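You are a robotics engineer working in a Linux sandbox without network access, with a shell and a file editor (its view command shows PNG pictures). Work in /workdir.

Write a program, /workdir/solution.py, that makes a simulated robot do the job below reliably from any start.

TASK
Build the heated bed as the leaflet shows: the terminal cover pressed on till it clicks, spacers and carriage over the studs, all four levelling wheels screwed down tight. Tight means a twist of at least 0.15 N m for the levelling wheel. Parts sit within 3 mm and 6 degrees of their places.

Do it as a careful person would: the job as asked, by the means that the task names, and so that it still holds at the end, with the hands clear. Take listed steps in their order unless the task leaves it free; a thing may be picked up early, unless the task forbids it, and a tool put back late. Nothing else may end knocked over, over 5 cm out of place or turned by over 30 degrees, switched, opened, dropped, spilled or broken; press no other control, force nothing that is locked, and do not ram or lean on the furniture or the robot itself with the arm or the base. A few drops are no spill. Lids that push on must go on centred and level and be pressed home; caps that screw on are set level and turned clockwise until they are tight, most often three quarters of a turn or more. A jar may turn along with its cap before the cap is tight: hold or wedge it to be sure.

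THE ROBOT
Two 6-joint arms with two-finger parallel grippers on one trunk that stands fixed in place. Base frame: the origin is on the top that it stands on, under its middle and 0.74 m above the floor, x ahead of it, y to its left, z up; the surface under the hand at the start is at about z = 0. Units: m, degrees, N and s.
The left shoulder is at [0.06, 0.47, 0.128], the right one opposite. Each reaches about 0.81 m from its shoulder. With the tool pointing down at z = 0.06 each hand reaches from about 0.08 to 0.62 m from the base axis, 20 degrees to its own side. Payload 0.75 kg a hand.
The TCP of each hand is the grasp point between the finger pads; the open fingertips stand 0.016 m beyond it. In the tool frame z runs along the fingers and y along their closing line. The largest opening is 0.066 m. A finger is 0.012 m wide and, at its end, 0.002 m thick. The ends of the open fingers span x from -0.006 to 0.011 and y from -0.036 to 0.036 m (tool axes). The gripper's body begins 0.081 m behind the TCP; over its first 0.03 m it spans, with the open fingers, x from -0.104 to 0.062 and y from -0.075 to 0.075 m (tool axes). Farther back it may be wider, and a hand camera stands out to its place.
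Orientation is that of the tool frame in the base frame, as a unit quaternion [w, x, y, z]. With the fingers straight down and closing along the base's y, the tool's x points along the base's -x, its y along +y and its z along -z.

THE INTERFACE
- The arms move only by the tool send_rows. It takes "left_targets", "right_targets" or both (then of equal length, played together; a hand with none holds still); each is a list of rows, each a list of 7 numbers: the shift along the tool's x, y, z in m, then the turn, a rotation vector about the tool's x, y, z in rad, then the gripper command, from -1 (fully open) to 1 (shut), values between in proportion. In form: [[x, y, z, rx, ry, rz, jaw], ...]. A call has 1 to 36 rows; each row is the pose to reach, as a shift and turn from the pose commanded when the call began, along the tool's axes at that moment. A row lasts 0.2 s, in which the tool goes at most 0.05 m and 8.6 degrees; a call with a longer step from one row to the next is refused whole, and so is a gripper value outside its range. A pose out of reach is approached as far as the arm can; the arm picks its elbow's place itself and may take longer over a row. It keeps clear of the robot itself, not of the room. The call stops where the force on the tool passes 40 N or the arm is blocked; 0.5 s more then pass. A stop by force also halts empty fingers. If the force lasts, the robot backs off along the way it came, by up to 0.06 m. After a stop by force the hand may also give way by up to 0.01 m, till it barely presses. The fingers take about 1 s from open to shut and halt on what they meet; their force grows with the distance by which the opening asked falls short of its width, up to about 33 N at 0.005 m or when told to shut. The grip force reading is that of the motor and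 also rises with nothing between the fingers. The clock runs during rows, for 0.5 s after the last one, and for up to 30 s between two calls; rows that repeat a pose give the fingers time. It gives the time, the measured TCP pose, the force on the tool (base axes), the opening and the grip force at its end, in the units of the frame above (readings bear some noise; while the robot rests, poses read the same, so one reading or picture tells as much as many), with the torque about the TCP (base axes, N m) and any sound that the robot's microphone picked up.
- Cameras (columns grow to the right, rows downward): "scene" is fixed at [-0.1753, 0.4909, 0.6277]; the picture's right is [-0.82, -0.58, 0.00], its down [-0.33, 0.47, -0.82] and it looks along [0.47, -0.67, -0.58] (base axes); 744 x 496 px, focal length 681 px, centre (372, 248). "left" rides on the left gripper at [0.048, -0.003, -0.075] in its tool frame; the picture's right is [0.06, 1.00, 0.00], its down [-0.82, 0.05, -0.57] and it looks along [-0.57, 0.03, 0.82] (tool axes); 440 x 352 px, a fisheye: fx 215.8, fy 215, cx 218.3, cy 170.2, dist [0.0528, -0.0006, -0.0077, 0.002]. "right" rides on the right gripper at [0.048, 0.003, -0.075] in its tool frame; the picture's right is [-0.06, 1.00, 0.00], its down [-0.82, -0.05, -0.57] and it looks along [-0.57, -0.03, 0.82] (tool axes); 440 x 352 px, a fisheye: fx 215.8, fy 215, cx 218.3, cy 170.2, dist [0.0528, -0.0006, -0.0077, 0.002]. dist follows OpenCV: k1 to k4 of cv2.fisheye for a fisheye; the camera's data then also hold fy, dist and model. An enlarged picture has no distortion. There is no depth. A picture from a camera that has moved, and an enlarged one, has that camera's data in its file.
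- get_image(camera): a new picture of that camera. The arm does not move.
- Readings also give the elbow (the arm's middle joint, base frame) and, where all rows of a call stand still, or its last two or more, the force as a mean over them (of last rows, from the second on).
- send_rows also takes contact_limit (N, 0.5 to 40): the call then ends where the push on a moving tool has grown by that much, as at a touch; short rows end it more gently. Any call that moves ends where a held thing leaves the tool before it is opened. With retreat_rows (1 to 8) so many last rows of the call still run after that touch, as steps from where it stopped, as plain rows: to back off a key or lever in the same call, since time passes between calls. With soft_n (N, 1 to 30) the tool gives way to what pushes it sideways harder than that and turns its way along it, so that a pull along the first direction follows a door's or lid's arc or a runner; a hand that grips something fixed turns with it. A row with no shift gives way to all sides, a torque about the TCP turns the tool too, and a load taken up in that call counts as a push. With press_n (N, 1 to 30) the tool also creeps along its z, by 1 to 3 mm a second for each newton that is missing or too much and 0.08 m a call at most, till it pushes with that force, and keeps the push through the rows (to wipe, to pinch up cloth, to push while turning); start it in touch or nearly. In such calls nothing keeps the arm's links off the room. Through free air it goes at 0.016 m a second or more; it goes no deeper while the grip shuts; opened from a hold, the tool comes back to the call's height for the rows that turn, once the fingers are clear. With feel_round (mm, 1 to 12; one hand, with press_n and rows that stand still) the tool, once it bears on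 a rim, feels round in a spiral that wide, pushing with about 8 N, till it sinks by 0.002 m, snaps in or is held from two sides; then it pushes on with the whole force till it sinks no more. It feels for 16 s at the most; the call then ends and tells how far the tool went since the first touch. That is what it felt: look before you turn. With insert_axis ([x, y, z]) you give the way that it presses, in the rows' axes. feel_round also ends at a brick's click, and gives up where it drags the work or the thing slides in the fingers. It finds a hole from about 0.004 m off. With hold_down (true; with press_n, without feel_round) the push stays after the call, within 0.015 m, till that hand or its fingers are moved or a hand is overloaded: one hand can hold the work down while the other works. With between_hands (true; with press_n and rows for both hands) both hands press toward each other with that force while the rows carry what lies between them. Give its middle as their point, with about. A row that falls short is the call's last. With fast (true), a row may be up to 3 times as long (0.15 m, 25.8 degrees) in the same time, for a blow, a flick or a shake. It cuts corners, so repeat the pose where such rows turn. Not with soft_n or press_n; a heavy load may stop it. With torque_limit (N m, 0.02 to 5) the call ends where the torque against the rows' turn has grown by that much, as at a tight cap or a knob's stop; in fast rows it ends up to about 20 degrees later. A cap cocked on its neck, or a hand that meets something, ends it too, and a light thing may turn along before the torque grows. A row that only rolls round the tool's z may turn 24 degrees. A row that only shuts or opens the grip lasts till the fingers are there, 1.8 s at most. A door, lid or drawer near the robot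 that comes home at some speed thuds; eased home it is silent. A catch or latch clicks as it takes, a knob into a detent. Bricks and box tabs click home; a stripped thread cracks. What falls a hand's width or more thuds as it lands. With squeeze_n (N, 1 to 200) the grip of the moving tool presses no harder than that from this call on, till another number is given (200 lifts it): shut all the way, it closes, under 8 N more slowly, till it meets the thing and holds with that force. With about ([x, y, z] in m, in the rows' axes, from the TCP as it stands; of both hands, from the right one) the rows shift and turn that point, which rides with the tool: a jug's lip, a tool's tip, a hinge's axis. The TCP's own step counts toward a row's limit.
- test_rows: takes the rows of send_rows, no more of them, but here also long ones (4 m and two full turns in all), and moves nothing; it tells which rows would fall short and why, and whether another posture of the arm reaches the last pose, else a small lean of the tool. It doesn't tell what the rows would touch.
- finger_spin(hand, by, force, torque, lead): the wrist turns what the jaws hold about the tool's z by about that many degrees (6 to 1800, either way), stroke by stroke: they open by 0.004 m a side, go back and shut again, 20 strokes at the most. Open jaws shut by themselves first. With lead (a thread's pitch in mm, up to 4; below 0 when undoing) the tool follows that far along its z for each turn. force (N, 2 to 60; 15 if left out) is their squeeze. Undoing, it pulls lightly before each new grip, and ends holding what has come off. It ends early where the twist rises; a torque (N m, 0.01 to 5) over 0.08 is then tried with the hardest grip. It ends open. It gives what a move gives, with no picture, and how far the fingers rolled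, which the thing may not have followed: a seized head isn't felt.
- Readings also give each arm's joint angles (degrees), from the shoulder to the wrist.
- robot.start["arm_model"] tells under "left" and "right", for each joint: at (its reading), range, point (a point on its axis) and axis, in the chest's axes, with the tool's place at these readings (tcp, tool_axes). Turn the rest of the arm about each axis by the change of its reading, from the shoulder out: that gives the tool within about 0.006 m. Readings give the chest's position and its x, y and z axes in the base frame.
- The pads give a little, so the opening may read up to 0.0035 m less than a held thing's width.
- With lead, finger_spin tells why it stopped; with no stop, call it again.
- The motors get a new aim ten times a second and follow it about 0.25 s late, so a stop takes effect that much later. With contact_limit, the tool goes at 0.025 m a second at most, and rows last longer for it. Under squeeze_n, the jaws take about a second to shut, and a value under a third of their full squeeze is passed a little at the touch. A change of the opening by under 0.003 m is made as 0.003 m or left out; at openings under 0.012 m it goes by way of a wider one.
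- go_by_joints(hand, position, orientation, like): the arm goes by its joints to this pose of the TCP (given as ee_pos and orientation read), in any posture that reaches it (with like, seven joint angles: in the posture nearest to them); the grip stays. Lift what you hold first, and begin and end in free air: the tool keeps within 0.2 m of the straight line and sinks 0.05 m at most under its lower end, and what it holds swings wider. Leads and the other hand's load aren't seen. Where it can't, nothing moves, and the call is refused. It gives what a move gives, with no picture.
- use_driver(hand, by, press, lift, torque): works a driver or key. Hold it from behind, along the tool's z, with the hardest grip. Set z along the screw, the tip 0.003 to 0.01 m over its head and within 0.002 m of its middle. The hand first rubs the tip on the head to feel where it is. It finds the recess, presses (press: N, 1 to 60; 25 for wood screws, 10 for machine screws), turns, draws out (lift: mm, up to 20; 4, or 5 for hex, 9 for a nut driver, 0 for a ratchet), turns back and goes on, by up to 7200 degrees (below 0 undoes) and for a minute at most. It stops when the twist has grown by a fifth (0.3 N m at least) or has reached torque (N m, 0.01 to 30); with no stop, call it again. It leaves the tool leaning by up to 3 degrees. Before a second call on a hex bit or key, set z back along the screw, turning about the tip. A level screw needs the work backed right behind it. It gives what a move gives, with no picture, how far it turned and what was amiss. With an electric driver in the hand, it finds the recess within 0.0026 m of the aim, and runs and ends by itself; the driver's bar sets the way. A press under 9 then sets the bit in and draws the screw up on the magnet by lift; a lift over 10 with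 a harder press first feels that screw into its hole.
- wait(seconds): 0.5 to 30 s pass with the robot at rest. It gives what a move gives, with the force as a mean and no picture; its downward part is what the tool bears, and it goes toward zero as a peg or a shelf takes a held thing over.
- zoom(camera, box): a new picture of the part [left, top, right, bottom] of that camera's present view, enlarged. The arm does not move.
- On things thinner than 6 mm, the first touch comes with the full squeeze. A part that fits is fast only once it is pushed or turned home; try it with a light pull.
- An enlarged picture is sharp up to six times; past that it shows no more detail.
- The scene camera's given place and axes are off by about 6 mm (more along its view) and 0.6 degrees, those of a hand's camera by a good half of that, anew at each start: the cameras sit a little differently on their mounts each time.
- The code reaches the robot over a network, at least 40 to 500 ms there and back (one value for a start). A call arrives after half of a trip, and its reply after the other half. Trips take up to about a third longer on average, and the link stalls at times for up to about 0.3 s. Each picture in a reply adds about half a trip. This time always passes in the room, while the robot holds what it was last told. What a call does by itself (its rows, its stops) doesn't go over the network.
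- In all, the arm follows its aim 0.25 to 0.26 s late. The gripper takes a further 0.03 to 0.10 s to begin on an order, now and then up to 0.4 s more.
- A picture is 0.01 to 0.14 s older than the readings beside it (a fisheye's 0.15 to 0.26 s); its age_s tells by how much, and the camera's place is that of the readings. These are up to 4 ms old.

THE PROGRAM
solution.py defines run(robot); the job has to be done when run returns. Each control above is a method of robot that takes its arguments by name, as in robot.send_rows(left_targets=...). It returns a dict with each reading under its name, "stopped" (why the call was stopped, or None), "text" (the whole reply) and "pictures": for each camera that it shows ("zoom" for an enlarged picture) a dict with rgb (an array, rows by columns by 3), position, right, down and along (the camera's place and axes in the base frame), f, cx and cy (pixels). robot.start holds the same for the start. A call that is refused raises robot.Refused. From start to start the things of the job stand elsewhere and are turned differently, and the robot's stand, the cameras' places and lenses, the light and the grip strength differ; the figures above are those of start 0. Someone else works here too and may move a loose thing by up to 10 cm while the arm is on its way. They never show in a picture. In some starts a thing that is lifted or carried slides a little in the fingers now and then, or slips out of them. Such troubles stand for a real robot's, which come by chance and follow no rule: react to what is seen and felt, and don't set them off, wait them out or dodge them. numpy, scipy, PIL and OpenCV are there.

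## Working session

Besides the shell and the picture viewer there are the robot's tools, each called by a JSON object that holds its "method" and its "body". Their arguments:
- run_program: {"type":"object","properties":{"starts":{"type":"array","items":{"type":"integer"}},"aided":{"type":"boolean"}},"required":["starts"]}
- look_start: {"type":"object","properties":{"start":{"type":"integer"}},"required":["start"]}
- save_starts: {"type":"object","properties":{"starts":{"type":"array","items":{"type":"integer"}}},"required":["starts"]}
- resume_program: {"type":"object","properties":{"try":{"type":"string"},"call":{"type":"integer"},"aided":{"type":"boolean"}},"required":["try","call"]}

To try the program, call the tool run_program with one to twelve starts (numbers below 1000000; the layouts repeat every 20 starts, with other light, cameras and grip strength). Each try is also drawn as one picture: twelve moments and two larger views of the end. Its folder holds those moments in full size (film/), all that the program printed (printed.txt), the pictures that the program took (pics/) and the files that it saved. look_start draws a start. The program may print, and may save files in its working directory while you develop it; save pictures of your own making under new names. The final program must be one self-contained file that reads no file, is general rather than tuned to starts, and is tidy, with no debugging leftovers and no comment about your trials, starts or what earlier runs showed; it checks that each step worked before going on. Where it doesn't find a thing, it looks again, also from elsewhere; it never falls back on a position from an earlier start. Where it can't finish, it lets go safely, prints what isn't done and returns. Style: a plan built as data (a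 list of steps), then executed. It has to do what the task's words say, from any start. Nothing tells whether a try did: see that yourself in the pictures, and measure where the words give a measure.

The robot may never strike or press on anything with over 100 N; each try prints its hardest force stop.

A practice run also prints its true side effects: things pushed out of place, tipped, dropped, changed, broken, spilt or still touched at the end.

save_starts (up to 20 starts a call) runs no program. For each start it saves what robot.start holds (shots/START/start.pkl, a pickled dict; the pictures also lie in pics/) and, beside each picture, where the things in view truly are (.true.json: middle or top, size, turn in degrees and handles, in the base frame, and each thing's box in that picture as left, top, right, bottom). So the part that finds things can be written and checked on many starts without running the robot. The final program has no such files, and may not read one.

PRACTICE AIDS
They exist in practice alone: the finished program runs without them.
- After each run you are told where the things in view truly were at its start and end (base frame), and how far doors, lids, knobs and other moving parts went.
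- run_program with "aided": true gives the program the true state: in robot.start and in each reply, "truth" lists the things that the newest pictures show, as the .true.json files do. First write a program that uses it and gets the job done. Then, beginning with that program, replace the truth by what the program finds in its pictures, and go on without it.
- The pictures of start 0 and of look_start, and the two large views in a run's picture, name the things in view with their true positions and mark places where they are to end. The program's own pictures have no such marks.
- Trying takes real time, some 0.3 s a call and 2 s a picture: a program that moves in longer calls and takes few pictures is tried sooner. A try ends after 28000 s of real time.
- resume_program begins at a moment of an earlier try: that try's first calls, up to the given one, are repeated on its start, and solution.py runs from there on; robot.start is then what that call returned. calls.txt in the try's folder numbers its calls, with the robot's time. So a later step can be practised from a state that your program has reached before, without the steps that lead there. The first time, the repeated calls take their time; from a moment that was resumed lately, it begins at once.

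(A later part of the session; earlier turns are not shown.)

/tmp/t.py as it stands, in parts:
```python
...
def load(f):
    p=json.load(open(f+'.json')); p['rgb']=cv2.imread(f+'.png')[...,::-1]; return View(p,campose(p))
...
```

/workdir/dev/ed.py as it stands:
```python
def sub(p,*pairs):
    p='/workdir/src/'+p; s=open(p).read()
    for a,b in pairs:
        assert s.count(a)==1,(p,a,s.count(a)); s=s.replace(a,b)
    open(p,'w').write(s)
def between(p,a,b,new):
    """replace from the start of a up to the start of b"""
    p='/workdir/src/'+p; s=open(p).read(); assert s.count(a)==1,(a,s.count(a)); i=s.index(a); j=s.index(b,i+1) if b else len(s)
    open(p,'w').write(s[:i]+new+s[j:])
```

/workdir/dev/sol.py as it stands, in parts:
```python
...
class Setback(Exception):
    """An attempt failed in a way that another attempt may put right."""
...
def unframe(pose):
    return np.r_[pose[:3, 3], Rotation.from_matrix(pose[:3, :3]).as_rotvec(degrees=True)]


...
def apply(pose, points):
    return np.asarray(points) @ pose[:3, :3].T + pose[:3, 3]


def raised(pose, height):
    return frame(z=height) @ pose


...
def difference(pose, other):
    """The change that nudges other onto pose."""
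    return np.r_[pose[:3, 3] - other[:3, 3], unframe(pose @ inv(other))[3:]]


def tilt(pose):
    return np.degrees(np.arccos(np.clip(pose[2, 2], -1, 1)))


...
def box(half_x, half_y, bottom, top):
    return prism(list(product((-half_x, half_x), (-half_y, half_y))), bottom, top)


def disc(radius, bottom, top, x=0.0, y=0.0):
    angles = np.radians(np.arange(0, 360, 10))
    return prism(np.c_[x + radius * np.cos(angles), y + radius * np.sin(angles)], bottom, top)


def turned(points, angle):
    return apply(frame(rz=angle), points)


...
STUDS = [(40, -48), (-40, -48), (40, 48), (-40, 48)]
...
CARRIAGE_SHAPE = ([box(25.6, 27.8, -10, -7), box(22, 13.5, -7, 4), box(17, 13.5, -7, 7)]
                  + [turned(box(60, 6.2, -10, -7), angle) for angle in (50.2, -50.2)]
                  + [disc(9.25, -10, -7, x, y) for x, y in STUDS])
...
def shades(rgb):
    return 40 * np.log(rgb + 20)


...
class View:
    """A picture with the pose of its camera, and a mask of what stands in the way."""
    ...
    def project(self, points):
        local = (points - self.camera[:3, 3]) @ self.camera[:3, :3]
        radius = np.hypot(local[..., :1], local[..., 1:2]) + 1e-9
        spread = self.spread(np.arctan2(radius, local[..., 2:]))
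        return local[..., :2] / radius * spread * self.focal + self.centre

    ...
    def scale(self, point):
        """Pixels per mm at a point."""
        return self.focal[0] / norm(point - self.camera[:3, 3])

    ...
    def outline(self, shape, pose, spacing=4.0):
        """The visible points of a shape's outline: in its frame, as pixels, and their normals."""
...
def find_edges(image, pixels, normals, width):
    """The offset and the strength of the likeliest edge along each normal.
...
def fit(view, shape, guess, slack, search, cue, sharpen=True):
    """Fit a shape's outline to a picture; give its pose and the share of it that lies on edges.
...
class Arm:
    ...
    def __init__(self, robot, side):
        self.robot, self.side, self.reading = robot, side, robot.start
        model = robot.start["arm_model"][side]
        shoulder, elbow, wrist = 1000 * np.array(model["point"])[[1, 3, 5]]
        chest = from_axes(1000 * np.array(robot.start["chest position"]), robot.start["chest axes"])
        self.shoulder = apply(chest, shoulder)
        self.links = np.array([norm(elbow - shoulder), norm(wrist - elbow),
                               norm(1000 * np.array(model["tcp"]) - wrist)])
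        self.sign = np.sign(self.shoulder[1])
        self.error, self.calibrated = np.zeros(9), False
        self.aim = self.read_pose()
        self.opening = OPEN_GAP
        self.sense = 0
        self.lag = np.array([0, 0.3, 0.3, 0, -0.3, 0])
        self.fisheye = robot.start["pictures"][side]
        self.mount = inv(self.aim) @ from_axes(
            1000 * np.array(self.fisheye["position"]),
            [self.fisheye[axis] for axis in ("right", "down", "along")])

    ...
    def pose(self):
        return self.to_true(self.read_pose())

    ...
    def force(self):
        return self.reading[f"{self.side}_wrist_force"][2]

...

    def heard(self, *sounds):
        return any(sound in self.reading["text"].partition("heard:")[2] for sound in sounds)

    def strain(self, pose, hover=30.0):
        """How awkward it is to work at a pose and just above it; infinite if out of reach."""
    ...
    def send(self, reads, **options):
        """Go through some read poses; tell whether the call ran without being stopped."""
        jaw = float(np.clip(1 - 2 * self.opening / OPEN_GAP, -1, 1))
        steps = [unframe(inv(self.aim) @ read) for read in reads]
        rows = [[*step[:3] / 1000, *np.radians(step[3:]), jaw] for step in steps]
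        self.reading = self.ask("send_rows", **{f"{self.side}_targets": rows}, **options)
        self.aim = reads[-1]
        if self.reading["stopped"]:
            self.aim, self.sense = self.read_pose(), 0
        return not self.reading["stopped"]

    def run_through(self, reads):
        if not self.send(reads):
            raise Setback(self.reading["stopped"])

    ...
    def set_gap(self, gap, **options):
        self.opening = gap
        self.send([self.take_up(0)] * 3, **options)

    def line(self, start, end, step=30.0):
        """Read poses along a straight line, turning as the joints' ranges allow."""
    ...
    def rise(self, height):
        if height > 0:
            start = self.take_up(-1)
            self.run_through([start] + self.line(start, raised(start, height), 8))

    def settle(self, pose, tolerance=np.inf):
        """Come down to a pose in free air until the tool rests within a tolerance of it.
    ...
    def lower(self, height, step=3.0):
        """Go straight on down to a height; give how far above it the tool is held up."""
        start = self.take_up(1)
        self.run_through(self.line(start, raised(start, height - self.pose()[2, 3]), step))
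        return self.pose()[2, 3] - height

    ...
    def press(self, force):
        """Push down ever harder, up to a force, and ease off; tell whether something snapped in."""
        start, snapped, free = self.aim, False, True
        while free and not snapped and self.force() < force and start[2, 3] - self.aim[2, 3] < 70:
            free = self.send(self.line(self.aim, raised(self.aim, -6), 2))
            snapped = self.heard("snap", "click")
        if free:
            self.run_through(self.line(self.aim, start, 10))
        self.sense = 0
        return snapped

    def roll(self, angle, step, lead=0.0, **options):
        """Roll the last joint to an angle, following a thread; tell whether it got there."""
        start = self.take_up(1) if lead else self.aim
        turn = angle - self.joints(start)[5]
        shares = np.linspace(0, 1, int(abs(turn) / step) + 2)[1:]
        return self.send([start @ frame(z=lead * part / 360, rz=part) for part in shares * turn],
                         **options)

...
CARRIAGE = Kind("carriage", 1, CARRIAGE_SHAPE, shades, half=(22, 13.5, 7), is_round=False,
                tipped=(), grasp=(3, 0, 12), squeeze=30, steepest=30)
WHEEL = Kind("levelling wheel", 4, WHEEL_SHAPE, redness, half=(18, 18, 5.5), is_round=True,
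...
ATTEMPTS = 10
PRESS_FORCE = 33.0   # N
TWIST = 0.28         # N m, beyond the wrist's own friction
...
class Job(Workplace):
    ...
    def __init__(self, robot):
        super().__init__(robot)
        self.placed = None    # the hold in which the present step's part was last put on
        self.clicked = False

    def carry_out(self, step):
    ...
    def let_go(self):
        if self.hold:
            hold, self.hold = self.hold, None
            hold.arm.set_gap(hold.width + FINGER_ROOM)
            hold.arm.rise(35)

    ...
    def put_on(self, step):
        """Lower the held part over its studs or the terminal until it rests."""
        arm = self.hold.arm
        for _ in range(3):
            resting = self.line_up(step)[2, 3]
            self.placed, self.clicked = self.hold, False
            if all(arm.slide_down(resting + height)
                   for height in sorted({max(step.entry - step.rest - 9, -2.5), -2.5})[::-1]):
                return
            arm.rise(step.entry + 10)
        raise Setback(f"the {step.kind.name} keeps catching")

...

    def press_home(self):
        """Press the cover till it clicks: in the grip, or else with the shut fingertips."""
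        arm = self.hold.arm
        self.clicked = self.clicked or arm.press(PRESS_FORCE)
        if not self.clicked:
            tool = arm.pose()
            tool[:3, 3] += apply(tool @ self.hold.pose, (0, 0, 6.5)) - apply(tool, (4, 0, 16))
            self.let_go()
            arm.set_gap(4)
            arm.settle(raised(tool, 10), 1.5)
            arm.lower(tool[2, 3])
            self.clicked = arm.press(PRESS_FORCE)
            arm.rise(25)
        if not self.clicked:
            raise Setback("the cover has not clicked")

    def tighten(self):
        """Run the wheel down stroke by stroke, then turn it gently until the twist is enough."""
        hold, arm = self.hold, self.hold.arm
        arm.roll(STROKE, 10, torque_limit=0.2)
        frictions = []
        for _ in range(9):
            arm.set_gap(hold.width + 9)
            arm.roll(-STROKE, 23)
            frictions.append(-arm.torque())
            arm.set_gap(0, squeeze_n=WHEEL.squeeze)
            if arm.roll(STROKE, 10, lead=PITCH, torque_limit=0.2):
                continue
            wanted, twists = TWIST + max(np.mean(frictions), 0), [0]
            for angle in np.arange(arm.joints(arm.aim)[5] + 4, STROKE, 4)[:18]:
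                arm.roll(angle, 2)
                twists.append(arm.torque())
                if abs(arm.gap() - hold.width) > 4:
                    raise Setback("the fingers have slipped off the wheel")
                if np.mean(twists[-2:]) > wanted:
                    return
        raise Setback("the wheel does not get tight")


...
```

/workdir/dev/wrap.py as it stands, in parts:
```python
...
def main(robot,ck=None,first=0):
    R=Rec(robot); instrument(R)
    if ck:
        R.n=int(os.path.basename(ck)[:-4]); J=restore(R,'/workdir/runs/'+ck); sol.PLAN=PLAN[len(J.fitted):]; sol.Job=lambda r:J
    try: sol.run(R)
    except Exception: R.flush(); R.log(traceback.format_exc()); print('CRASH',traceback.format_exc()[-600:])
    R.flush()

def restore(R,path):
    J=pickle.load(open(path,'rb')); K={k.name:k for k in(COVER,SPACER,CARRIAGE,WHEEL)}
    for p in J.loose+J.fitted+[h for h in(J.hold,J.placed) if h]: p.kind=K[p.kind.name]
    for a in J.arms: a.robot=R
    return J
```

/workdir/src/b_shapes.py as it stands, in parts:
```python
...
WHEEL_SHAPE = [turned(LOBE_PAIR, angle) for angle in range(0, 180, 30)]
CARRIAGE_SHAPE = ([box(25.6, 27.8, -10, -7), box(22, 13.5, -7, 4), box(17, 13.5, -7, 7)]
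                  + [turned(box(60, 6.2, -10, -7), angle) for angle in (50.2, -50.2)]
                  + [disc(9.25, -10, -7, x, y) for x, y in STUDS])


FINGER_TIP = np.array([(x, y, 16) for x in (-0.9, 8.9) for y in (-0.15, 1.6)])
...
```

View /tmp/a.png

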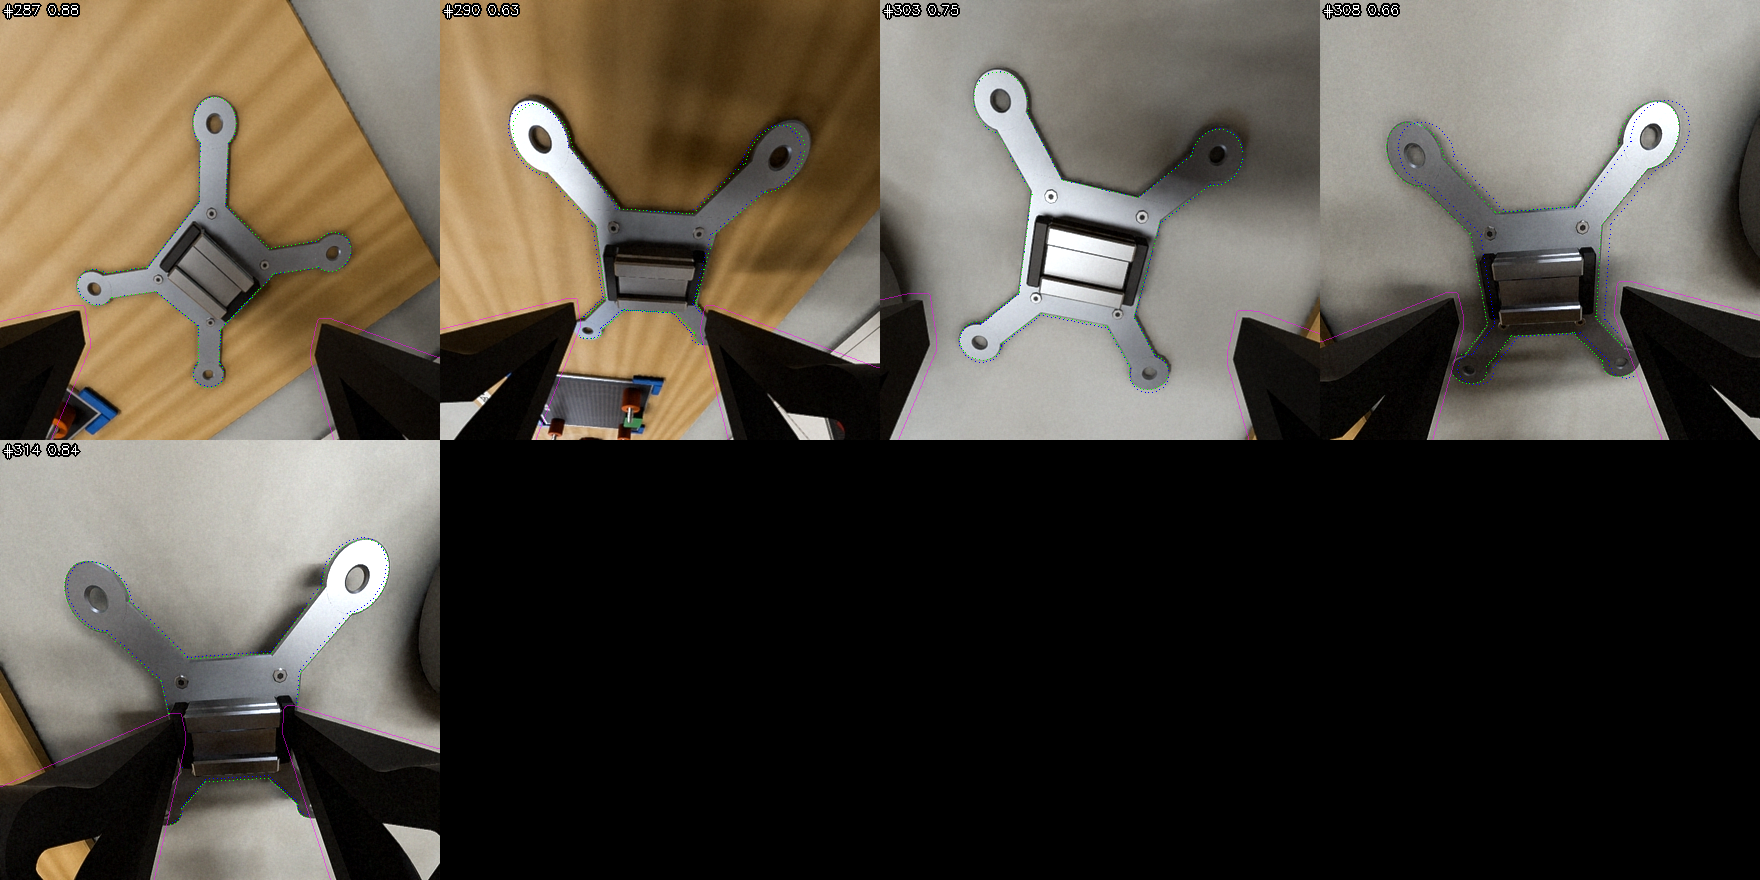

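```bash
cd /workdir && cat dev/dbg.py; cat > /tmp/t1.py <<'E'
import sys; sys.path.insert(0,'/workdir/dev')
import pickle,numpy as np,cv2,sol,dbg,glob
from sol import *
np.set_printoptions(suppress=True,precision=1,linewidth=200)
for f in ['017_start8/fits/0290','017_start8/fits/0308','017_start0/fits/0213','017_start13/fits/0235','017_start13/fits/0240','017_start13/fits/0246','017_start8/fits/0326','017_start8/fits/0333']:
    v,res=pickle.load(open(f'runs/{f}.pkl','rb')); v.rgb=v.rgb.astype(np.float32)
    (T,sc),_,g,a=max(res,key=lambda r:r[0][1])
    print(f,sc,a,v.rgb.shape,v.focal)
    for sl in [(4,4,2,.7,.7,3),(4,4,4,2,2,3),(8,8,8,5,5,3)]:
        for s in (1.5,3):
            P,s2=fit(v,CARRIAGE_SHAPE,T,sl,s,shades); print('  ',sl,s,round(s2,2),difference(P,T))
E
python3 /tmp/t1.py
```

```text
import numpy as np, cv2, pickle, sys
sys.path.insert(0,'/workdir/dev')
import sol
from sol import *
np.set_printoptions(precision=2,suppress=True,linewidth=200)
def campose(p): return from_axes(np.array(p['position'])*1e3,[p['right'],p['down'],p['along']])
def toolpose(r,h):
    T=frame(*np.array(r[h+'_ee_pos'])*1e3); T[:3,:3]=Rotation.from_quat(r[h+'_orientation'],scalar_first=True).as_matrix(); return T
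def draw(view,items,text='',gain=1.0):
    im=np.clip(view.rgb*gain,0,255).astype(np.uint8)[...,::-1].copy()
    e=cv2.Canny(view.hidden,50,100)>0; im[e]=(im[e]*.5+np.array([127,0,127])).astype(np.uint8)
    for shape,pose,col in items:
        try:
            for u in view.outline(shape,pose)[1]:
                x,y=int(round(u[0])),int(round(u[1]))
                if 0<=x<im.shape[1] and 0<=y<im.shape[0]: im[y,x]=col
        except Exception: pass
    cv2.putText(im,text,(3,14),0,.45,(0,0,0),3); cv2.putText(im,text,(3,14),0,.45,(255,255,255),1)
    return im
def sheet(ims,cols=4,path='/tmp/a.png',size=440):
    out=[]
    for im in ims:
        t=np.zeros((440,440,3),np.uint8); t[:im.shape[0],:im.shape[1]]=im[:440,:440]; out.append(t if size==440 else cv2.resize(t,(size,size),interpolation=cv2.INTER_AREA))
    while len(out)%cols: out.append(out[0]*0)
    cv2.imwrite(path,np.vstack([np.hstack(out[i:i+cols]) for i in range(0,len(out),cols)]))
017_start8/fits/0290 0.631768953068592 [(4, 4, 2, 0.7, 0.7, 3), 7, 'shades'] (440, 440, 3) [246.2 246.2]
   (4, 4, 2, 0.7, 0.7, 3) 1.5 0.58 [-0.  -0.   0.   0.1  0.   0.1]
   (4, 4, 2, 0.7, 0.7, 3) 3 0.6 [0.  0.  0.  0.1 0.1 0. ]
   (4, 4, 4, 2, 2, 3) 1.5 0.61 [ 0.1  0.1  0.1  0.1  0.6 -0.1]
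   (4, 4, 4, 2, 2, 3) 3 0.61 [-0.   0.1  0.2  0.3  0.1  0.1]
   (8, 8, 8, 5, 5, 3) 1.5 0.61 [ 0.2  0.1  0.2  0.2  1.1 -0.3]
   (8, 8, 8, 5, 5, 3) 3 0.62 [-0.1  0.6  1.   0.7  0.8  0. ]
017_start8/fits/0308 0.6557377049180327 [(4, 4, 2, 0.7, 0.7, 3), 7, 'shades'] (440, 440, 3) [293.7 293.7]
   (4, 4, 2, 0.7, 0.7, 3) 1.5 0.67 [ 0.   0.  -0.  -0.2 -0.1 -0. ]
   (4, 4, 2, 0.7, 0.7, 3) 3 0.66 [ 0.   0.  -0.  -0.2 -0.1 -0. ]
   (4, 4, 4, 2, 2, 3) 1.5 0.66 [ 0.   0.  -0.  -0.2 -0.1 -0.1]
   (4, 4, 4, 2, 2, 3) 3 0.66 [ 0.   0.  -0.  -0.2 -0.1 -0.1]
   (8, 8, 8, 5, 5, 3) 1.5 0.66 [ 0.   0.  -0.  -0.2 -0.1 -0.1]
   (8, 8, 8, 5, 5, 3) 3 0.66 [ 0.   0.  -0.  -0.2 -0.1 -0.1]
017_start0/fits/0213 0.704225352112676 [(4, 4, 2, 0.7, 0.7, 3), 3, 'shades'] (440, 440, 3) [214. 214.]
   (4, 4, 2, 0.7, 0.7, 3) 1.5 0.73 [-0.  -0.   0.1 -0.  -0.1  0.1]
   (4, 4, 2, 0.7, 0.7, 3) 3 0.71 [-0.   0.   0.  -0.1 -0.1  0. ]
   (4, 4, 4, 2, 2, 3) 1.5 0.66 [-0.4  0.3  0.7  0.4 -0.5  0.4]
   (4, 4, 4, 2, 2, 3) 3 0.67 [-0.3  0.2  0.4  0.3 -0.6  0.4]
   (8, 8, 8, 5, 5, 3) 1.5 0.66 [-0.6  0.5  1.   0.6 -0.6  0.4]
   (8, 8, 8, 5, 5, 3) 3 0.66 [-0.6  0.5  0.9  0.6 -0.6  0.5]
017_start13/fits/0235 0.7157190635451505 [(4, 4, 2, 0.7, 0.7, 3), 3, 'shades'] (440, 440, 3) [227. 227.]
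   (4, 4, 2, 0.7, 0.7, 3) 1.5 0.72 [ 0.   0.1  0.2  0.1 -0.   0. ]
   (4, 4, 2, 0.7, 0.7, 3) 3 0.71 [ 0.1 -0.8  0.2  0.6 -0.  -0.3]
   (4, 4, 4, 2, 2, 3) 1.5 0.75 [ 0.1  0.1  0.5  0.5 -0.1 -0.1]
   (4, 4, 4, 2, 2, 3) 3 0.65 [ 0.1 -0.8  0.1  1.6  0.2 -0.3]
   (8, 8, 8, 5, 5, 3) 1.5 0.68 [-0.1  0.9  0.6 -0.1 -0.9  0.3]
   (8, 8, 8, 5, 5, 3) 3 0.64 [ 0.1 -0.7  0.1  1.8  0.3 -0.3]
017_start13/fits/0240 0.6962616822429907 [(4, 1, 4, 2, 12, 2), 5, 'shades'] (440, 440, 3) [190.3 190.3]
   (4, 4, 2, 0.7, 0.7, 3) 1.5 0.69 [ 0.   0.1 -0.1 -0.1 -0.1 -0.1]
   (4, 4, 2, 0.7, 0.7, 3) 3 0.69 [ 0.   0.1 -0.1 -0.1 -0.1 -0.1]
   (4, 4, 4, 2, 2, 3) 1.5 0.69 [ 0.   0.1 -0.2 -0.1 -0.2 -0.1]
   (4, 4, 4, 2, 2, 3) 3 0.7 [ 0.   0.1 -0.2 -0.1 -0.2 -0.1]
   (8, 8, 8, 5, 5, 3) 1.5 0.69 [ 0.   0.  -0.2 -0.2 -0.2 -0.1]
   (8, 8, 8, 5, 5, 3) 3 0.69 [ 0.   0.  -0.2 -0.2 -0.2 -0.1]
017_start13/fits/0246 0.6944444444444444 [(4, 1, 4, 2, 12, 2), 5, 'shades'] (440, 440, 3) [188.1 188.1]
   (4, 4, 2, 0.7, 0.7, 3) 1.5 0.69 [-0. -0.  0. -0.  0.  0.]
   (4, 4, 2, 0.7, 0.7, 3) 3 0.69 [-0. -0.  0. -0. -0.  0.]
   (4, 4, 4, 2, 2, 3) 1.5 0.69 [ 0.  -0.   0.  -0.1 -0.   0. ]
   (4, 4, 4, 2, 2, 3) 3 0.69 [ 0.  -0.   0.  -0.1 -0.   0. ]
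   (8, 8, 8, 5, 5, 3) 1.5 0.69 [ 0.  -0.   0.  -0.1 -0.   0. ]
   (8, 8, 8, 5, 5, 3) 3 0.68 [ 0.  -0.   0.  -0.1 -0.   0. ]
017_start8/fits/0326 0.8493723849372385 [(2, 1, 2, 1, 3, 2), 2.5, 'shades'] (440, 440, 3) [246.4 246.4]
   (4, 4, 2, 0.7, 0.7, 3) 1.5 0.85 [ 0.  -0.1 -0.  -0.2 -0.1  0. ]
   (4, 4, 2, 0.7, 0.7, 3) 3 0.85 [ 0.  -0.1 -0.  -0.2 -0.1  0. ]
   (4, 4, 4, 2, 2, 3) 1.5 0.85 [ 0.  -0.2 -0.  -0.4 -0.1  0. ]
   (4, 4, 4, 2, 2, 3) 3 0.85 [ 0.  -0.2 -0.  -0.4 -0.1  0. ]
   (8, 8, 8, 5, 5, 3) 1.5 0.85 [ 0.  -0.2 -0.  -0.4 -0.1 -0. ]
   (8, 8, 8, 5, 5, 3) 3 0.86 [ 0.  -0.2 -0.  -0.4 -0.1 -0. ]
017_start8/fits/0333 0.935064935064935 [(4, 1, 4, 2, 12, 2), 5, 'shades'] (440, 440, 3) [247.7 247.7]
   (4, 4, 2, 0.7, 0.7, 3) 1.5 0.93 [-0.  0.  0.  0. -0. -0.]
   (4, 4, 2, 0.7, 0.7, 3) 3 0.93 [-0.  0.  0.  0. -0. -0.]
   (4, 4, 4, 2, 2, 3) 1.5 0.94 [ 0.   0.   0.   0.1 -0.   0. ]
   (4, 4, 4, 2, 2, 3) 3 0.94 [-0.  0.  0.  0.  0.  0.]
   (8, 8, 8, 5, 5, 3) 1.5 0.94 [ 0.   0.  -0.   0.1 -0.   0. ]
   (8, 8, 8, 5, 5, 3) 3 0.93 [ 0.   0.  -0.   0.1 -0.   0. ]
```

```bash
cd /workdir && cat > /tmp/t2.py <<'E'
import sys; sys.path.insert(0,'/workdir/dev')
import pickle,numpy as np,cv2,sol,dbg,glob
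from sol import *
ims=[]
for f in ['017_start8/fits/0290','017_start0/fits/0213','017_start13/fits/0246','017_start8/fits/0326','017_start8/fits/0333','017_start8/fits/0308']:
    v,res=pickle.load(open(f'runs/{f}.pkl','rb')); v.rgb=v.rgb.astype(np.float32)
    (T,sc),_,g,a=max(res,key=lambda r:r[0][1])
    K=1.5
    im=cv2.resize(np.clip(255*(v.rgb/255)**0.7,0,255).astype(np.uint8)[...,::-1],None,fx=K,fy=K,interpolation=cv2.INTER_CUBIC)
    pts,px,nm=v.outline(CARRIAGE_SHAPE,T)
    off,st=find_edges(shades(v.rgb),px,nm,5.0); sc=v.scale(T[:3,3])
    ok=(abs(off)<1.5+.1*sc)&(st>1.5)
    for p,o in zip(px,ok): cv2.circle(im,tuple(np.int32((p+.5)*K)),1,(0,255,0) if o else (0,0,255),-1)
    for x,y in STUDS:
        for p in v.project(apply(T,disc(3.3,-7,-7,x,y)[::3])): im[int((p[1]+.5)*K)%im.shape[0],int((p[0]+.5)*K)%im.shape[1]]=(255,255,0)
    t=np.zeros((660,660,3),np.uint8); t[:im.shape[0],:im.shape[1]]=im; ims.append(t)
cv2.imwrite('/tmp/a.png',np.vstack([np.hstack(ims[:3]),np.hstack(ims[3:])]))
E
python3 /tmp/t2.py
```

```text
(no output)
```

View /tmp/a.png

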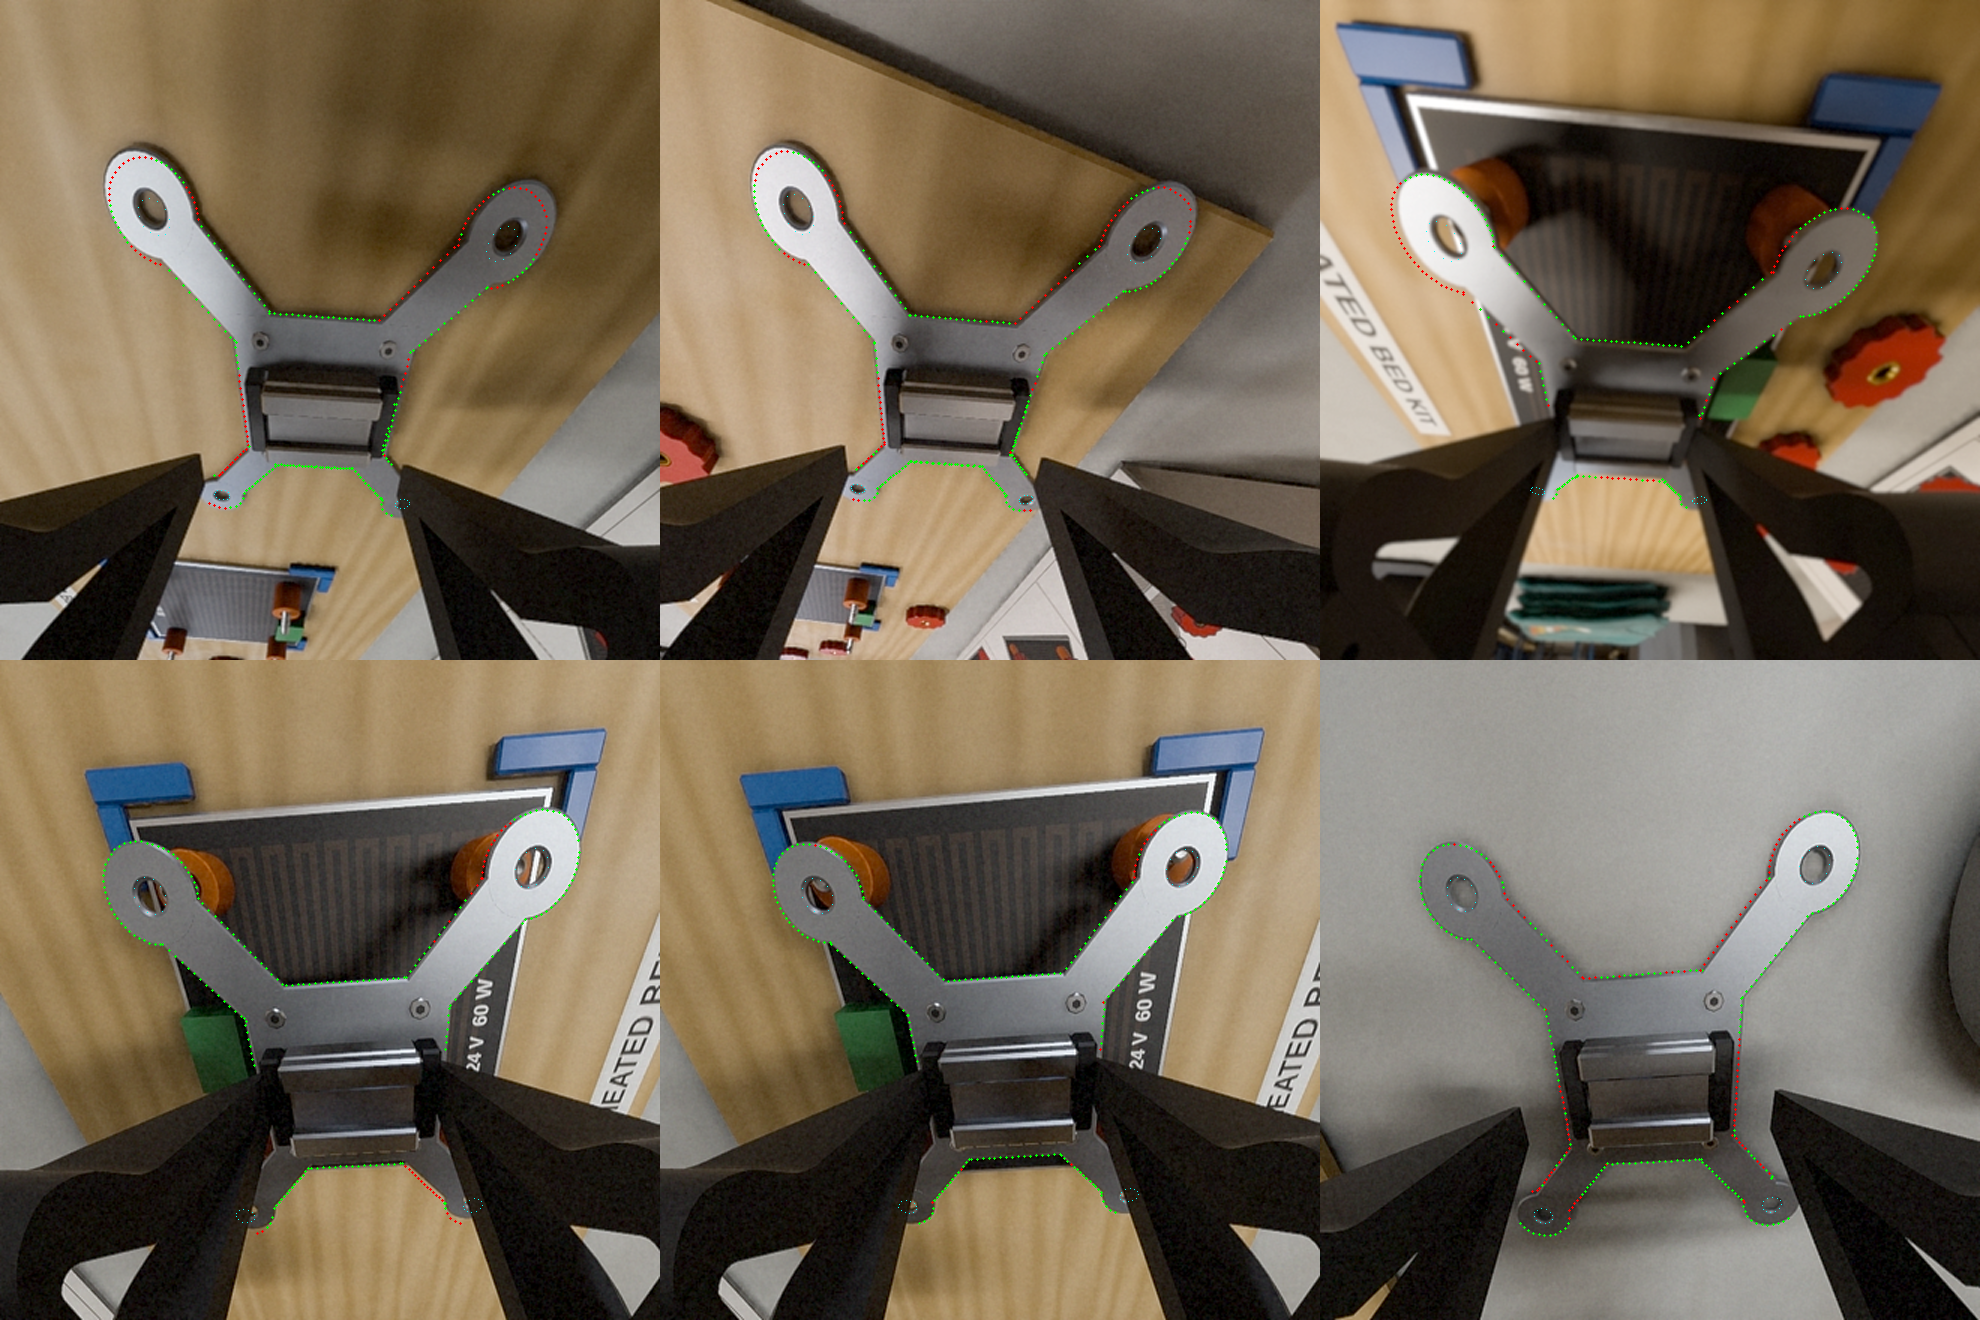

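```bash
cd /workdir && cat > /tmp/t3.py <<'E'
import sys; sys.path.insert(0,'/workdir/dev')
import pickle,numpy as np,cv2,sol,dbg,glob
from sol import *
np.set_printoptions(suppress=True,precision=1,linewidth=200)
TOP=[p if i in(1,2) else p*(1,1,0)+(0,0,-7) for i,p in enumerate(CARRIAGE_SHAPE)]
orig=View.outline
mode='sil'
def outline(self,shape,pose,spacing=4.0):
    if mode=='sil': return orig(self,shape,pose)
    if mode=='top': return orig(self,TOP,pose)
    a,b=orig(self,shape,pose),orig(self,TOP,pose)
    return tuple(np.vstack(x) for x in zip(a,b))
View.outline=outline
ims=[]
for f in sorted(glob.glob('runs/017_start*/fits/*_carriage.png')):
    f=f.replace('_carriage.png','.pkl')
    v,res=pickle.load(open(f,'rb')); v.rgb=v.rgb.astype(np.float32)
    if v.lens is not None: continue
    (T,sc),_,g,a=max(res,key=lambda r:r[0][1])
    out=[]
    for mode in('sil','top','both'):
        P,s=fit(v,CARRIAGE_SHAPE,g,a[0],a[1],shades); u=unframe(P)
        out.append(f'{mode} {s:.2f} {u[:3]} t{tilt(P):.1f}')
    print(f[9:-4].replace('fits/',''),' | '.join(out))
E
python3 /tmp/t3.py
```

```text
start0/0210 sil 0.88 [415.2 141.1  19.5] t1.1 | top 0.99 [415.5 140.9  19.7] t0.5 | both 0.93 [415.3 141.   19.5] t0.4
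start0/0213 sil 0.70 [417.2 140.1  20.1] t0.4 | top 0.91 [417.1 141.   20.8] t0.6 | both 0.75 [417.  141.   20.7] t0.5
start0/0218 sil 0.85 [ 4.3  0.1 11.2] t160.6 | top 0.91 [ 4.1 -0.1 11.6] t160.1 | both 0.89 [ 4.3  0.1 11.3] t160.5
start0/0221 sil 0.80 [ 4.3  0.1 11.1] t160.6 | top 0.97 [ 4.1 -0.1 11.5] t160.1 | both 0.89 [ 4.3  0.1 11.2] t160.5
start0/0225 sil 0.78 [ 4.   0.1 11.3] t159.1 | top 0.95 [ 4.1 -0.2 11.5] t160.1 | both 0.85 [ 4.3  0.  11.2] t160.5
start0/0234 sil 0.90 [351.  -66.1  42.4] t0.5 | top 0.85 [350.8 -65.8  41.5] t1.0 | both 0.80 [350.7 -65.9  41.6] t0.6
start13/0232 sil 0.93 [356.2 121.7  19.2] t0.2 | top 1.00 [356.2 121.7  19.4] t0.3 | both 0.96 [356.2 121.7  19.3] t0.2
start13/0235 sil 0.72 [358.9 122.3  20. ] t0.1 | top 0.89 [359.1 123.1  20.7] t0.3 | both 0.78 [359.1 123.1  20.7] t0.3
start13/0240 sil 0.70 [ 4.6  0.2 12.2] t159.7 | top 0.91 [ 4.6  0.1 12.1] t159.8 | both 0.80 [ 4.6  0.1 12.1] t159.7
start13/0243 sil 0.74 [ 4.7  0.3 11.8] t159.9 | top 0.87 [ 4.6  0.2 12. ] t159.6 | both 0.80 [ 4.6  0.3 11.8] t159.8
start13/0246 sil 0.69 [ 4.3 -0.1 11.2] t159.2 | top 0.85 [ 4.6  0.2 12. ] t159.8 | both 0.78 [ 4.7  0.3 11.8] t159.9
start13/0254 sil 0.85 [368.3 -69.1  43.6] t0.4 | top 0.82 [368.3 -68.7  42.9] t0.7 | both 0.77 [368.3 -69.   42.7] t0.7
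start8/0287 sil 0.88 [398.3 115.1  19.2] t1.5 | top 1.00 [398.6 114.7  19.4] t1.3 | both 0.94 [398.4 114.9  19.3] t1.0
start8/0290 sil 0.63 [399.9 115.   18.9] t0.3 | top 0.89 [400.1 116.6  20.6] t0.2 | both 0.77 [400.1 116.7  20.6] t0.4
start8/0303 sil 0.75 [130.3  41.7   8.7] t1.2 | top 0.93 [130.4  42.5   9. ] t0.3 | both 0.86 [130.2  42.5   8.6] t0.7
start8/0308 sil 0.66 [134.   41.8   8.6] t0.2 | top 0.86 [133.8  42.    8.8] t0.4 | both 0.79 [134.   41.9   8.6] t0.2
start8/0314 sil 0.84 [ 2.2 -0.   9.4] t179.2 | top 0.89 [2.1 0.1 9.4] t178.9 | both 0.87 [ 2.2 -0.   9.4] t179.2
start8/0317 sil 0.90 [1.9 0.  9.4] t179.4 | top 0.87 [2.4 0.4 9.4] t178.6 | both 0.88 [2.  0.1 9.3] t179.1
start8/0326 sil 0.85 [ 2.3 -0.3  8.1] t178.4 | top 0.87 [2.4 0.3 9.1] t178.6 | both 0.81 [ 2.4 -0.2  8. ] t178.2
start8/0333 sil 0.94 [ 1.7 -0.  12.6] t178.3 | top 0.96 [ 2.1  0.3 12.5] t177.5 | both 0.94 [ 1.8  0.1 12.5] t178.1
start8/0339 sil 0.89 [ 1.7 -0.  12.4] t179.2 | top 0.94 [ 2.2  0.3 12.2] t178.2 | both 0.89 [ 1.8  0.1 12.2] t179.0
start8/0347 sil 0.92 [ 1.7 -0.1 12.2] t179.1 | top 0.96 [ 2.1  0.3 12.2] t178.3 | both 0.91 [ 1.8  0.  12.1] t178.9
start8/0355 sil 0.94 [360.9 -65.   41.9] t0.6 | top 0.88 [360.9 -65.4  42.3] t0.6 | both 0.93 [360.8 -65.   41.8] t0.8
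```

```bash
cd /workdir && cat dev/ed.py && cat > /tmp/e.py <<'E'
from ed import *
sub('b_shapes.py',("""CARRIAGE_SHAPE = ([box(25.6, 27.8, -10, -7), box(22, 13.5, -7, 4), box(17, 13.5, -7, 7)]
                  + [turned(box(60, 6.2, -10, -7), angle) for angle in (50.2, -50.2)]
                  + [disc(9.25, -10, -7, x, y) for x, y in STUDS])

""","""# The carriage's plate is taken as its shiny top face alone, which has the clearest edges.
CARRIAGE_SHAPE = ([box(25.6, 27.8, -7, -7), box(22, 13.5, -7, 4), box(17, 13.5, -10, 7)]
                  + [turned(box(60, 6.2, -7, -7), angle) for angle in (50.2, -50.2)]
                  + [disc(9.25, -7, -7, x, y) for x, y in STUDS])
"""))
sub('e_parts.py',("tipped=(), grasp=(3, 0, 12), squeeze=30","tipped=(), grasp=(4, 0, 13), squeeze=40"))
sub('d_arm.py',("""    def heard(self, *sounds):
        return any(sound in self.reading["text"].partition("heard:")[2] for sound in sounds)

""",""),
("""        self.sense = 0
        self.lag =""","""        self.sense = 0
        self.clicked = False
        self.lag ="""),
("""        self.aim = reads[-1]
""","""        self.aim = reads[-1]
        sounds = self.reading["text"].partition("heard:")[2]
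        self.clicked |= "snap" in sounds or "click" in sounds
"""),
("""        \"\"\"Push down ever harder, up to a force, and ease off; tell whether something snapped in.\"\"\"
        start, snapped, free = self.aim, False, True
        while free and not snapped and self.force() < force and start[2, 3] - self.aim[2, 3] < 70:
            free = self.send(self.line(self.aim, raised(self.aim, -6), 2))
            snapped = self.heard("snap", "click")
        if free:
            self.run_through(self.line(self.aim, start, 10))
        self.sense = 0
        return snapped
""","""        \"\"\"Push down ever harder until something clicks or a force is reached; then ease off.\"\"\"
        start = self.aim
        while not self.clicked and self.force() < force and start[2, 3] - self.aim[2, 3] < 70:
            self.run_through(self.line(self.aim, raised(self.aim, -4), 2))
        self.run_through(self.line(self.aim, start, 10))
        self.sense = 0
"""),
("int(abs(turn) / step) + 2)[1:]","int(abs(turn) / step) + 2)"))
between('h_job.py','    def press_home(self):','    def tighten(self):','''    def press_home(self):
        """Let go of the cover and press on its middle with the shut fingertips till it clicks."""
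        arm = self.hold.arm
        tool = arm.pose()
        tool[:3, 3] += apply(tool @ self.hold.pose, (0, 0, 6.5)) - apply(tool, (4, 0, 16))
        self.let_go()
        if not arm.clicked:
            arm.set_gap(4)
            arm.settle(raised(tool, 10), 1.5)
            arm.lower(tool[2, 3])
            arm.press(PRESS_FORCE)
            arm.rise(25)
        if not arm.clicked:
            raise Setback("the cover has not clicked")

''')
sub('h_job.py',("        self.clicked = False\n",""),("self.placed, self.clicked = self.hold, False","self.placed, arm.clicked = self.hold, False"),
("PRESS_FORCE = 33.0","PRESS_FORCE = 32.0"))
E
PYTHONPATH=dev python3 /tmp/e.py && ./build.sh && grep -n "def press_home" -A22 dev/sol.py | head -30
cat > solution.py <<'E'
import sys; sys.path.insert(0,'/workdir/dev')
from wrap import main
def run(robot): main(robot, ck='017_start0/ck/234.pkl')
E
sed -i "s/    for a in J.arms: a.robot=R$/    for a in J.arms: a.robot=R; a.__dict__.setdefault('clicked',False)/" dev/wrap.py; tail -3 dev/wrap.py
```

```text
def sub(p,*pairs):
    p='/workdir/src/'+p; s=open(p).read()
    for a,b in pairs:
        assert s.count(a)==1,(p,a,s.count(a)); s=s.replace(a,b)
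    open(p,'w').write(s)
def between(p,a,b,new):
    """replace from the start of a up to the start of b"""
    p='/workdir/src/'+p; s=open(p).read(); assert s.count(a)==1,(a,s.count(a)); i=s.index(a); j=s.index(b,i+1) if b else len(s)
    open(p,'w').write(s[:i]+new+s[j:])
1294:    def press_home(self):
1295-        """Let go of the cover and press on its middle with the shut fingertips till it clicks."""
1296-        arm = self.hold.arm
1297-        tool = arm.pose()
1298-        tool[:3, 3] += apply(tool @ self.hold.pose, (0, 0, 6.5)) - apply(tool, (4, 0, 16))
1299-        self.let_go()
1300-        if not arm.clicked:
1301-            arm.set_gap(4)
1302-            arm.settle(raised(tool, 10), 1.5)
1303-            arm.lower(tool[2, 3])
1304-            arm.press(PRESS_FORCE)
1305-            arm.rise(25)
1306-        if not arm.clicked:
1307-            raise Setback("the cover has not clicked")
1308-
1309-    def tighten(self):
1310-        """Run the wheel down stroke by stroke, then turn it gently until the twist is enough."""
1311-        hold, arm = self.hold, self.hold.arm
1312-        arm.roll(STROKE, 10, torque_limit=0.2)
1313-        frictions = []
1314-        for _ in range(9):
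1315-            arm.set_gap(hold.width + 9)
1316-            arm.roll(-STROKE, 23)
    for p in J.loose+J.fitted+[h for h in(J.hold,J.placed) if h]: p.kind=K[p.kind.name]
    for a in J.arms: a.robot=R; a.__dict__.setdefault('clicked',False)
    return J
```

{"method": "resume_program", "body": {"try": "017_start0", "call": 234, "aided": true}}

```text
start 0: the program ran to its end; ended at 465 s after 0 calls; force stops 0; side effects: none; picture: runs/018_start0/film.png
truly, at the start (base frame, m): silicone spacer middle [0.289, 0.156, 0.019], turned 175.0 degrees; silicone spacer middle [0.236, -0.041, 0.019], turned 98.0 degrees; silicone spacer middle [0.216, -0.116, 0.008], turned 90.0 degrees; silicone spacer middle [0.165, 0.115, 0.009], turned 124.0 degrees; bed carriage middle [0.415, 0.147, 0.019], turned -79.0 degrees; terminal cover middle [0.228, 0.026, 0.017], turned -166.0 degrees; levelling wheel middle [0.453, -0.069, 0.016], turned -115.0 degrees; levelling wheel middle [0.318, -0.28, 0.016], turned -67.0 degrees; levelling wheel middle [0.308, 0.1, 0.016], turned 156.0 degrees; levelling wheel middle [0.371, -0.223, 0.016], turned 82.0 degrees; heated bed middle [0.35, -0.06, 0.027], turned -90.0 degrees; bed kit board middle [0.35, -0.06, 0.008], turned -90.0 degrees; teal t-shirt middle [0.365, 0.423, 0.039], its own corners (two of the hem, then the upper outer ends) [[0.361, 0.343, 0.006], [0.342, 0.419, 0.005], [0.464, 0.44, 0.005], [0.292, 0.363, 0.007]], the middle of its top edge [0.418, 0.514, 0.005], 17% lying open; washing tub middle [0.375, 0.415, 0.03], turned 0.0 degrees; heated bed leaflet middle [0.617, -0.066, 0.133], turned -83.0 degrees
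truly, at the end (base frame, m): silicone spacer middle [0.311, -0.013, 0.023], turned -21.0 degrees; silicone spacer middle [0.312, -0.108, 0.023], turned -67.0 degrees; silicone spacer middle [0.392, -0.108, 0.023], turned 177.0 degrees; silicone spacer middle [0.391, -0.013, 0.023], turned 93.0 degrees; bed carriage middle [0.351, -0.061, 0.04], turned -90.0 degrees; terminal cover middle [0.397, -0.06, 0.02], turned 90.0 degrees; levelling wheel middle [0.453, -0.069, 0.016], turned -115.0 degrees; levelling wheel middle [0.318, -0.28, 0.016], turned -67.0 degrees; levelling wheel middle [0.308, 0.1, 0.016], turned 156.0 degrees; levelling wheel middle [0.371, -0.223, 0.016], turned 82.0 degrees; heated bed middle [0.351, -0.061, 0.027], turned -90.0 degrees; bed kit board middle [0.35, -0.06, 0.008], turned -90.0 degrees; folded teal t-shirt middle [0.322, -0.5, 0.052], turned -90.0 degrees; heated bed leaflet middle [0.617, -0.066, 0.133], turned -83.0 degrees; folded teal t-shirt middle [0.333, -0.501, 0.031], turned -89.0 degrees; folded teal t-shirt middle [0.324, -0.498, 0.01], turned -91.0 degrees
CRASH ~~~~~~~^^^
  File "/workdir/dev/sol.py", line 1356, in run
    done = list(takewhile(job.carry_out, PLAN))
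  File "/workdir/dev/wrap.py", line 72, in carry_out
    flush(); R.checkpoint(self); R.log('=====',step.name); return co(self,step)
             ~~~~~~~~~~~~^^^^^^
  File "/workdir/dev/wrap.py", line 12, in checkpoint
    os.makedirs('ck',exist_ok=True); pickle.dump(J,open(f'ck/{s.n}.pkl','wb')); s.log('checkpoint',s.n)
                                     ~~~~~~~~~~~^^^^^^^^^^^^^^^^^^^^^^^^^^^^^^
_pickle.PicklingError: Can't pickle <class 'sol.Job'>: it's not the same object as sol.Job
```

```bash
cd /workdir && python3 - <<'E'
s=open('dev/wrap.py').read()
s=s.replace("sol.Job=lambda r:J","sol.Job=lambda r:(setattr(sol,'Job',Job),J)[1]")
open('dev/wrap.py','w').write(s)
E
```

```text
(no output)
```

{"method": "resume_program", "body": {"try": "017_start0", "call": 234, "aided": true}}

```text
start 0: the program ran to its end; ended at 631 s after 77 calls; force stops 0; side effects: none; picture: runs/019_start0/film.png
truly, at the start (base frame, m): silicone spacer middle [0.289, 0.156, 0.019], turned 175.0 degrees; silicone spacer middle [0.236, -0.041, 0.019], turned 98.0 degrees; silicone spacer middle [0.216, -0.116, 0.008], turned 90.0 degrees; silicone spacer middle [0.165, 0.115, 0.009], turned 124.0 degrees; bed carriage middle [0.415, 0.147, 0.019], turned -79.0 degrees; terminal cover middle [0.228, 0.026, 0.017], turned -166.0 degrees; levelling wheel middle [0.453, -0.069, 0.016], turned -115.0 degrees; levelling wheel middle [0.318, -0.28, 0.016], turned -67.0 degrees; levelling wheel middle [0.308, 0.1, 0.016], turned 156.0 degrees; levelling wheel middle [0.371, -0.223, 0.016], turned 82.0 degrees; heated bed middle [0.35, -0.06, 0.027], turned -90.0 degrees; bed kit board middle [0.35, -0.06, 0.008], turned -90.0 degrees; teal t-shirt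 middle [0.365, 0.423, 0.039], its own corners (two of the hem, then the upper outer ends) [[0.361, 0.343, 0.006], [0.342, 0.419, 0.005], [0.464, 0.44, 0.005], [0.292, 0.363, 0.007]], the middle of its top edge [0.418, 0.514, 0.005], 17% lying open; washing tub middle [0.375, 0.415, 0.03], turned 0.0 degrees; heated bed leaflet middle [0.617, -0.066, 0.133], turned -83.0 degrees
truly, at the end (base frame, m): silicone spacer middle [0.317, -0.006, 0.023], turned -22.0 degrees; silicone spacer middle [0.318, -0.102, 0.023], turned -67.0 degrees; silicone spacer middle [0.398, -0.101, 0.023], turned 178.0 degrees; silicone spacer middle [0.397, -0.006, 0.023], turned 94.0 degrees; bed carriage middle [0.357, -0.053, 0.04], turned -90.0 degrees; terminal cover middle [0.403, -0.054, 0.02], turned 90.0 degrees; levelling wheel middle [0.458, -0.064, 0.016], turned -115.0 degrees; levelling wheel middle [0.397, -0.102, 0.04], turned -149.0 degrees; levelling wheel middle [0.312, 0.104, 0.016], turned 156.0 degrees; levelling wheel middle [0.376, -0.219, 0.016], turned 83.0 degrees; teal t-shirt middle [0.365, 0.423, 0.039], its own corners (two of the hem, then the upper outer ends) [[0.361, 0.343, 0.006], [0.342, 0.419, 0.005], [0.464, 0.44, 0.005], [0.292, 0.363, 0.007]], the middle of its top edge [0.418, 0.514, 0.005], 17% lying open; folded teal t-shirt middle [0.322, -0.5, 0.052], turned -90.0 degrees; washing tub middle [0.375, 0.415, 0.03], turned 0.0 degrees; folded teal t-shirt middle [0.333, -0.501, 0.031], turned -89.0 degrees; folded teal t-shirt middle [0.324, -0.498, 0.01], turned -91.0 degrees; heated bed middle [0.357, -0.054, 0.027], turned -90.0 degrees
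screw a wheel down on stud 1: the fingers have slipped off the wheel
screw a wheel down on stud 1: the bed's rim is not where it was expected
screw a wheel down on stud 1: the bed's rim is not where it was expected
screw a wheel down on stud 1: the bed's rim is not where it was expected
screw a wheel down on stud 1: the bed's rim is not where it was expected
screw a wheel down on stud 1: the bed's rim is not where it was expected
screw a wheel down on stud 1: the bed's rim is not where it was expected
screw a wheel down on stud 1: the bed's rim is not where it was expected
screw a wheel down on stud 1: the bed's rim is not where it was expected
screw a wheel down on stud 1: the bed's rim is not where it was expected
Not done: screw a wheel down on stud 1
Not done: screw a wheel down on stud 2
Not done: screw a wheel down on stud 3
Not done: screw a wheel down on stud 4
```

```bash
cd /workdir; sed -n '/= lower 6/,/SAY.*rim/p' runs/019_start0/log.txt | sed 's/  */ /g; s/send_rows //; s/stops so far[^s]*//' | cut -c1-230 | head -90
```

```text
(no output)
```

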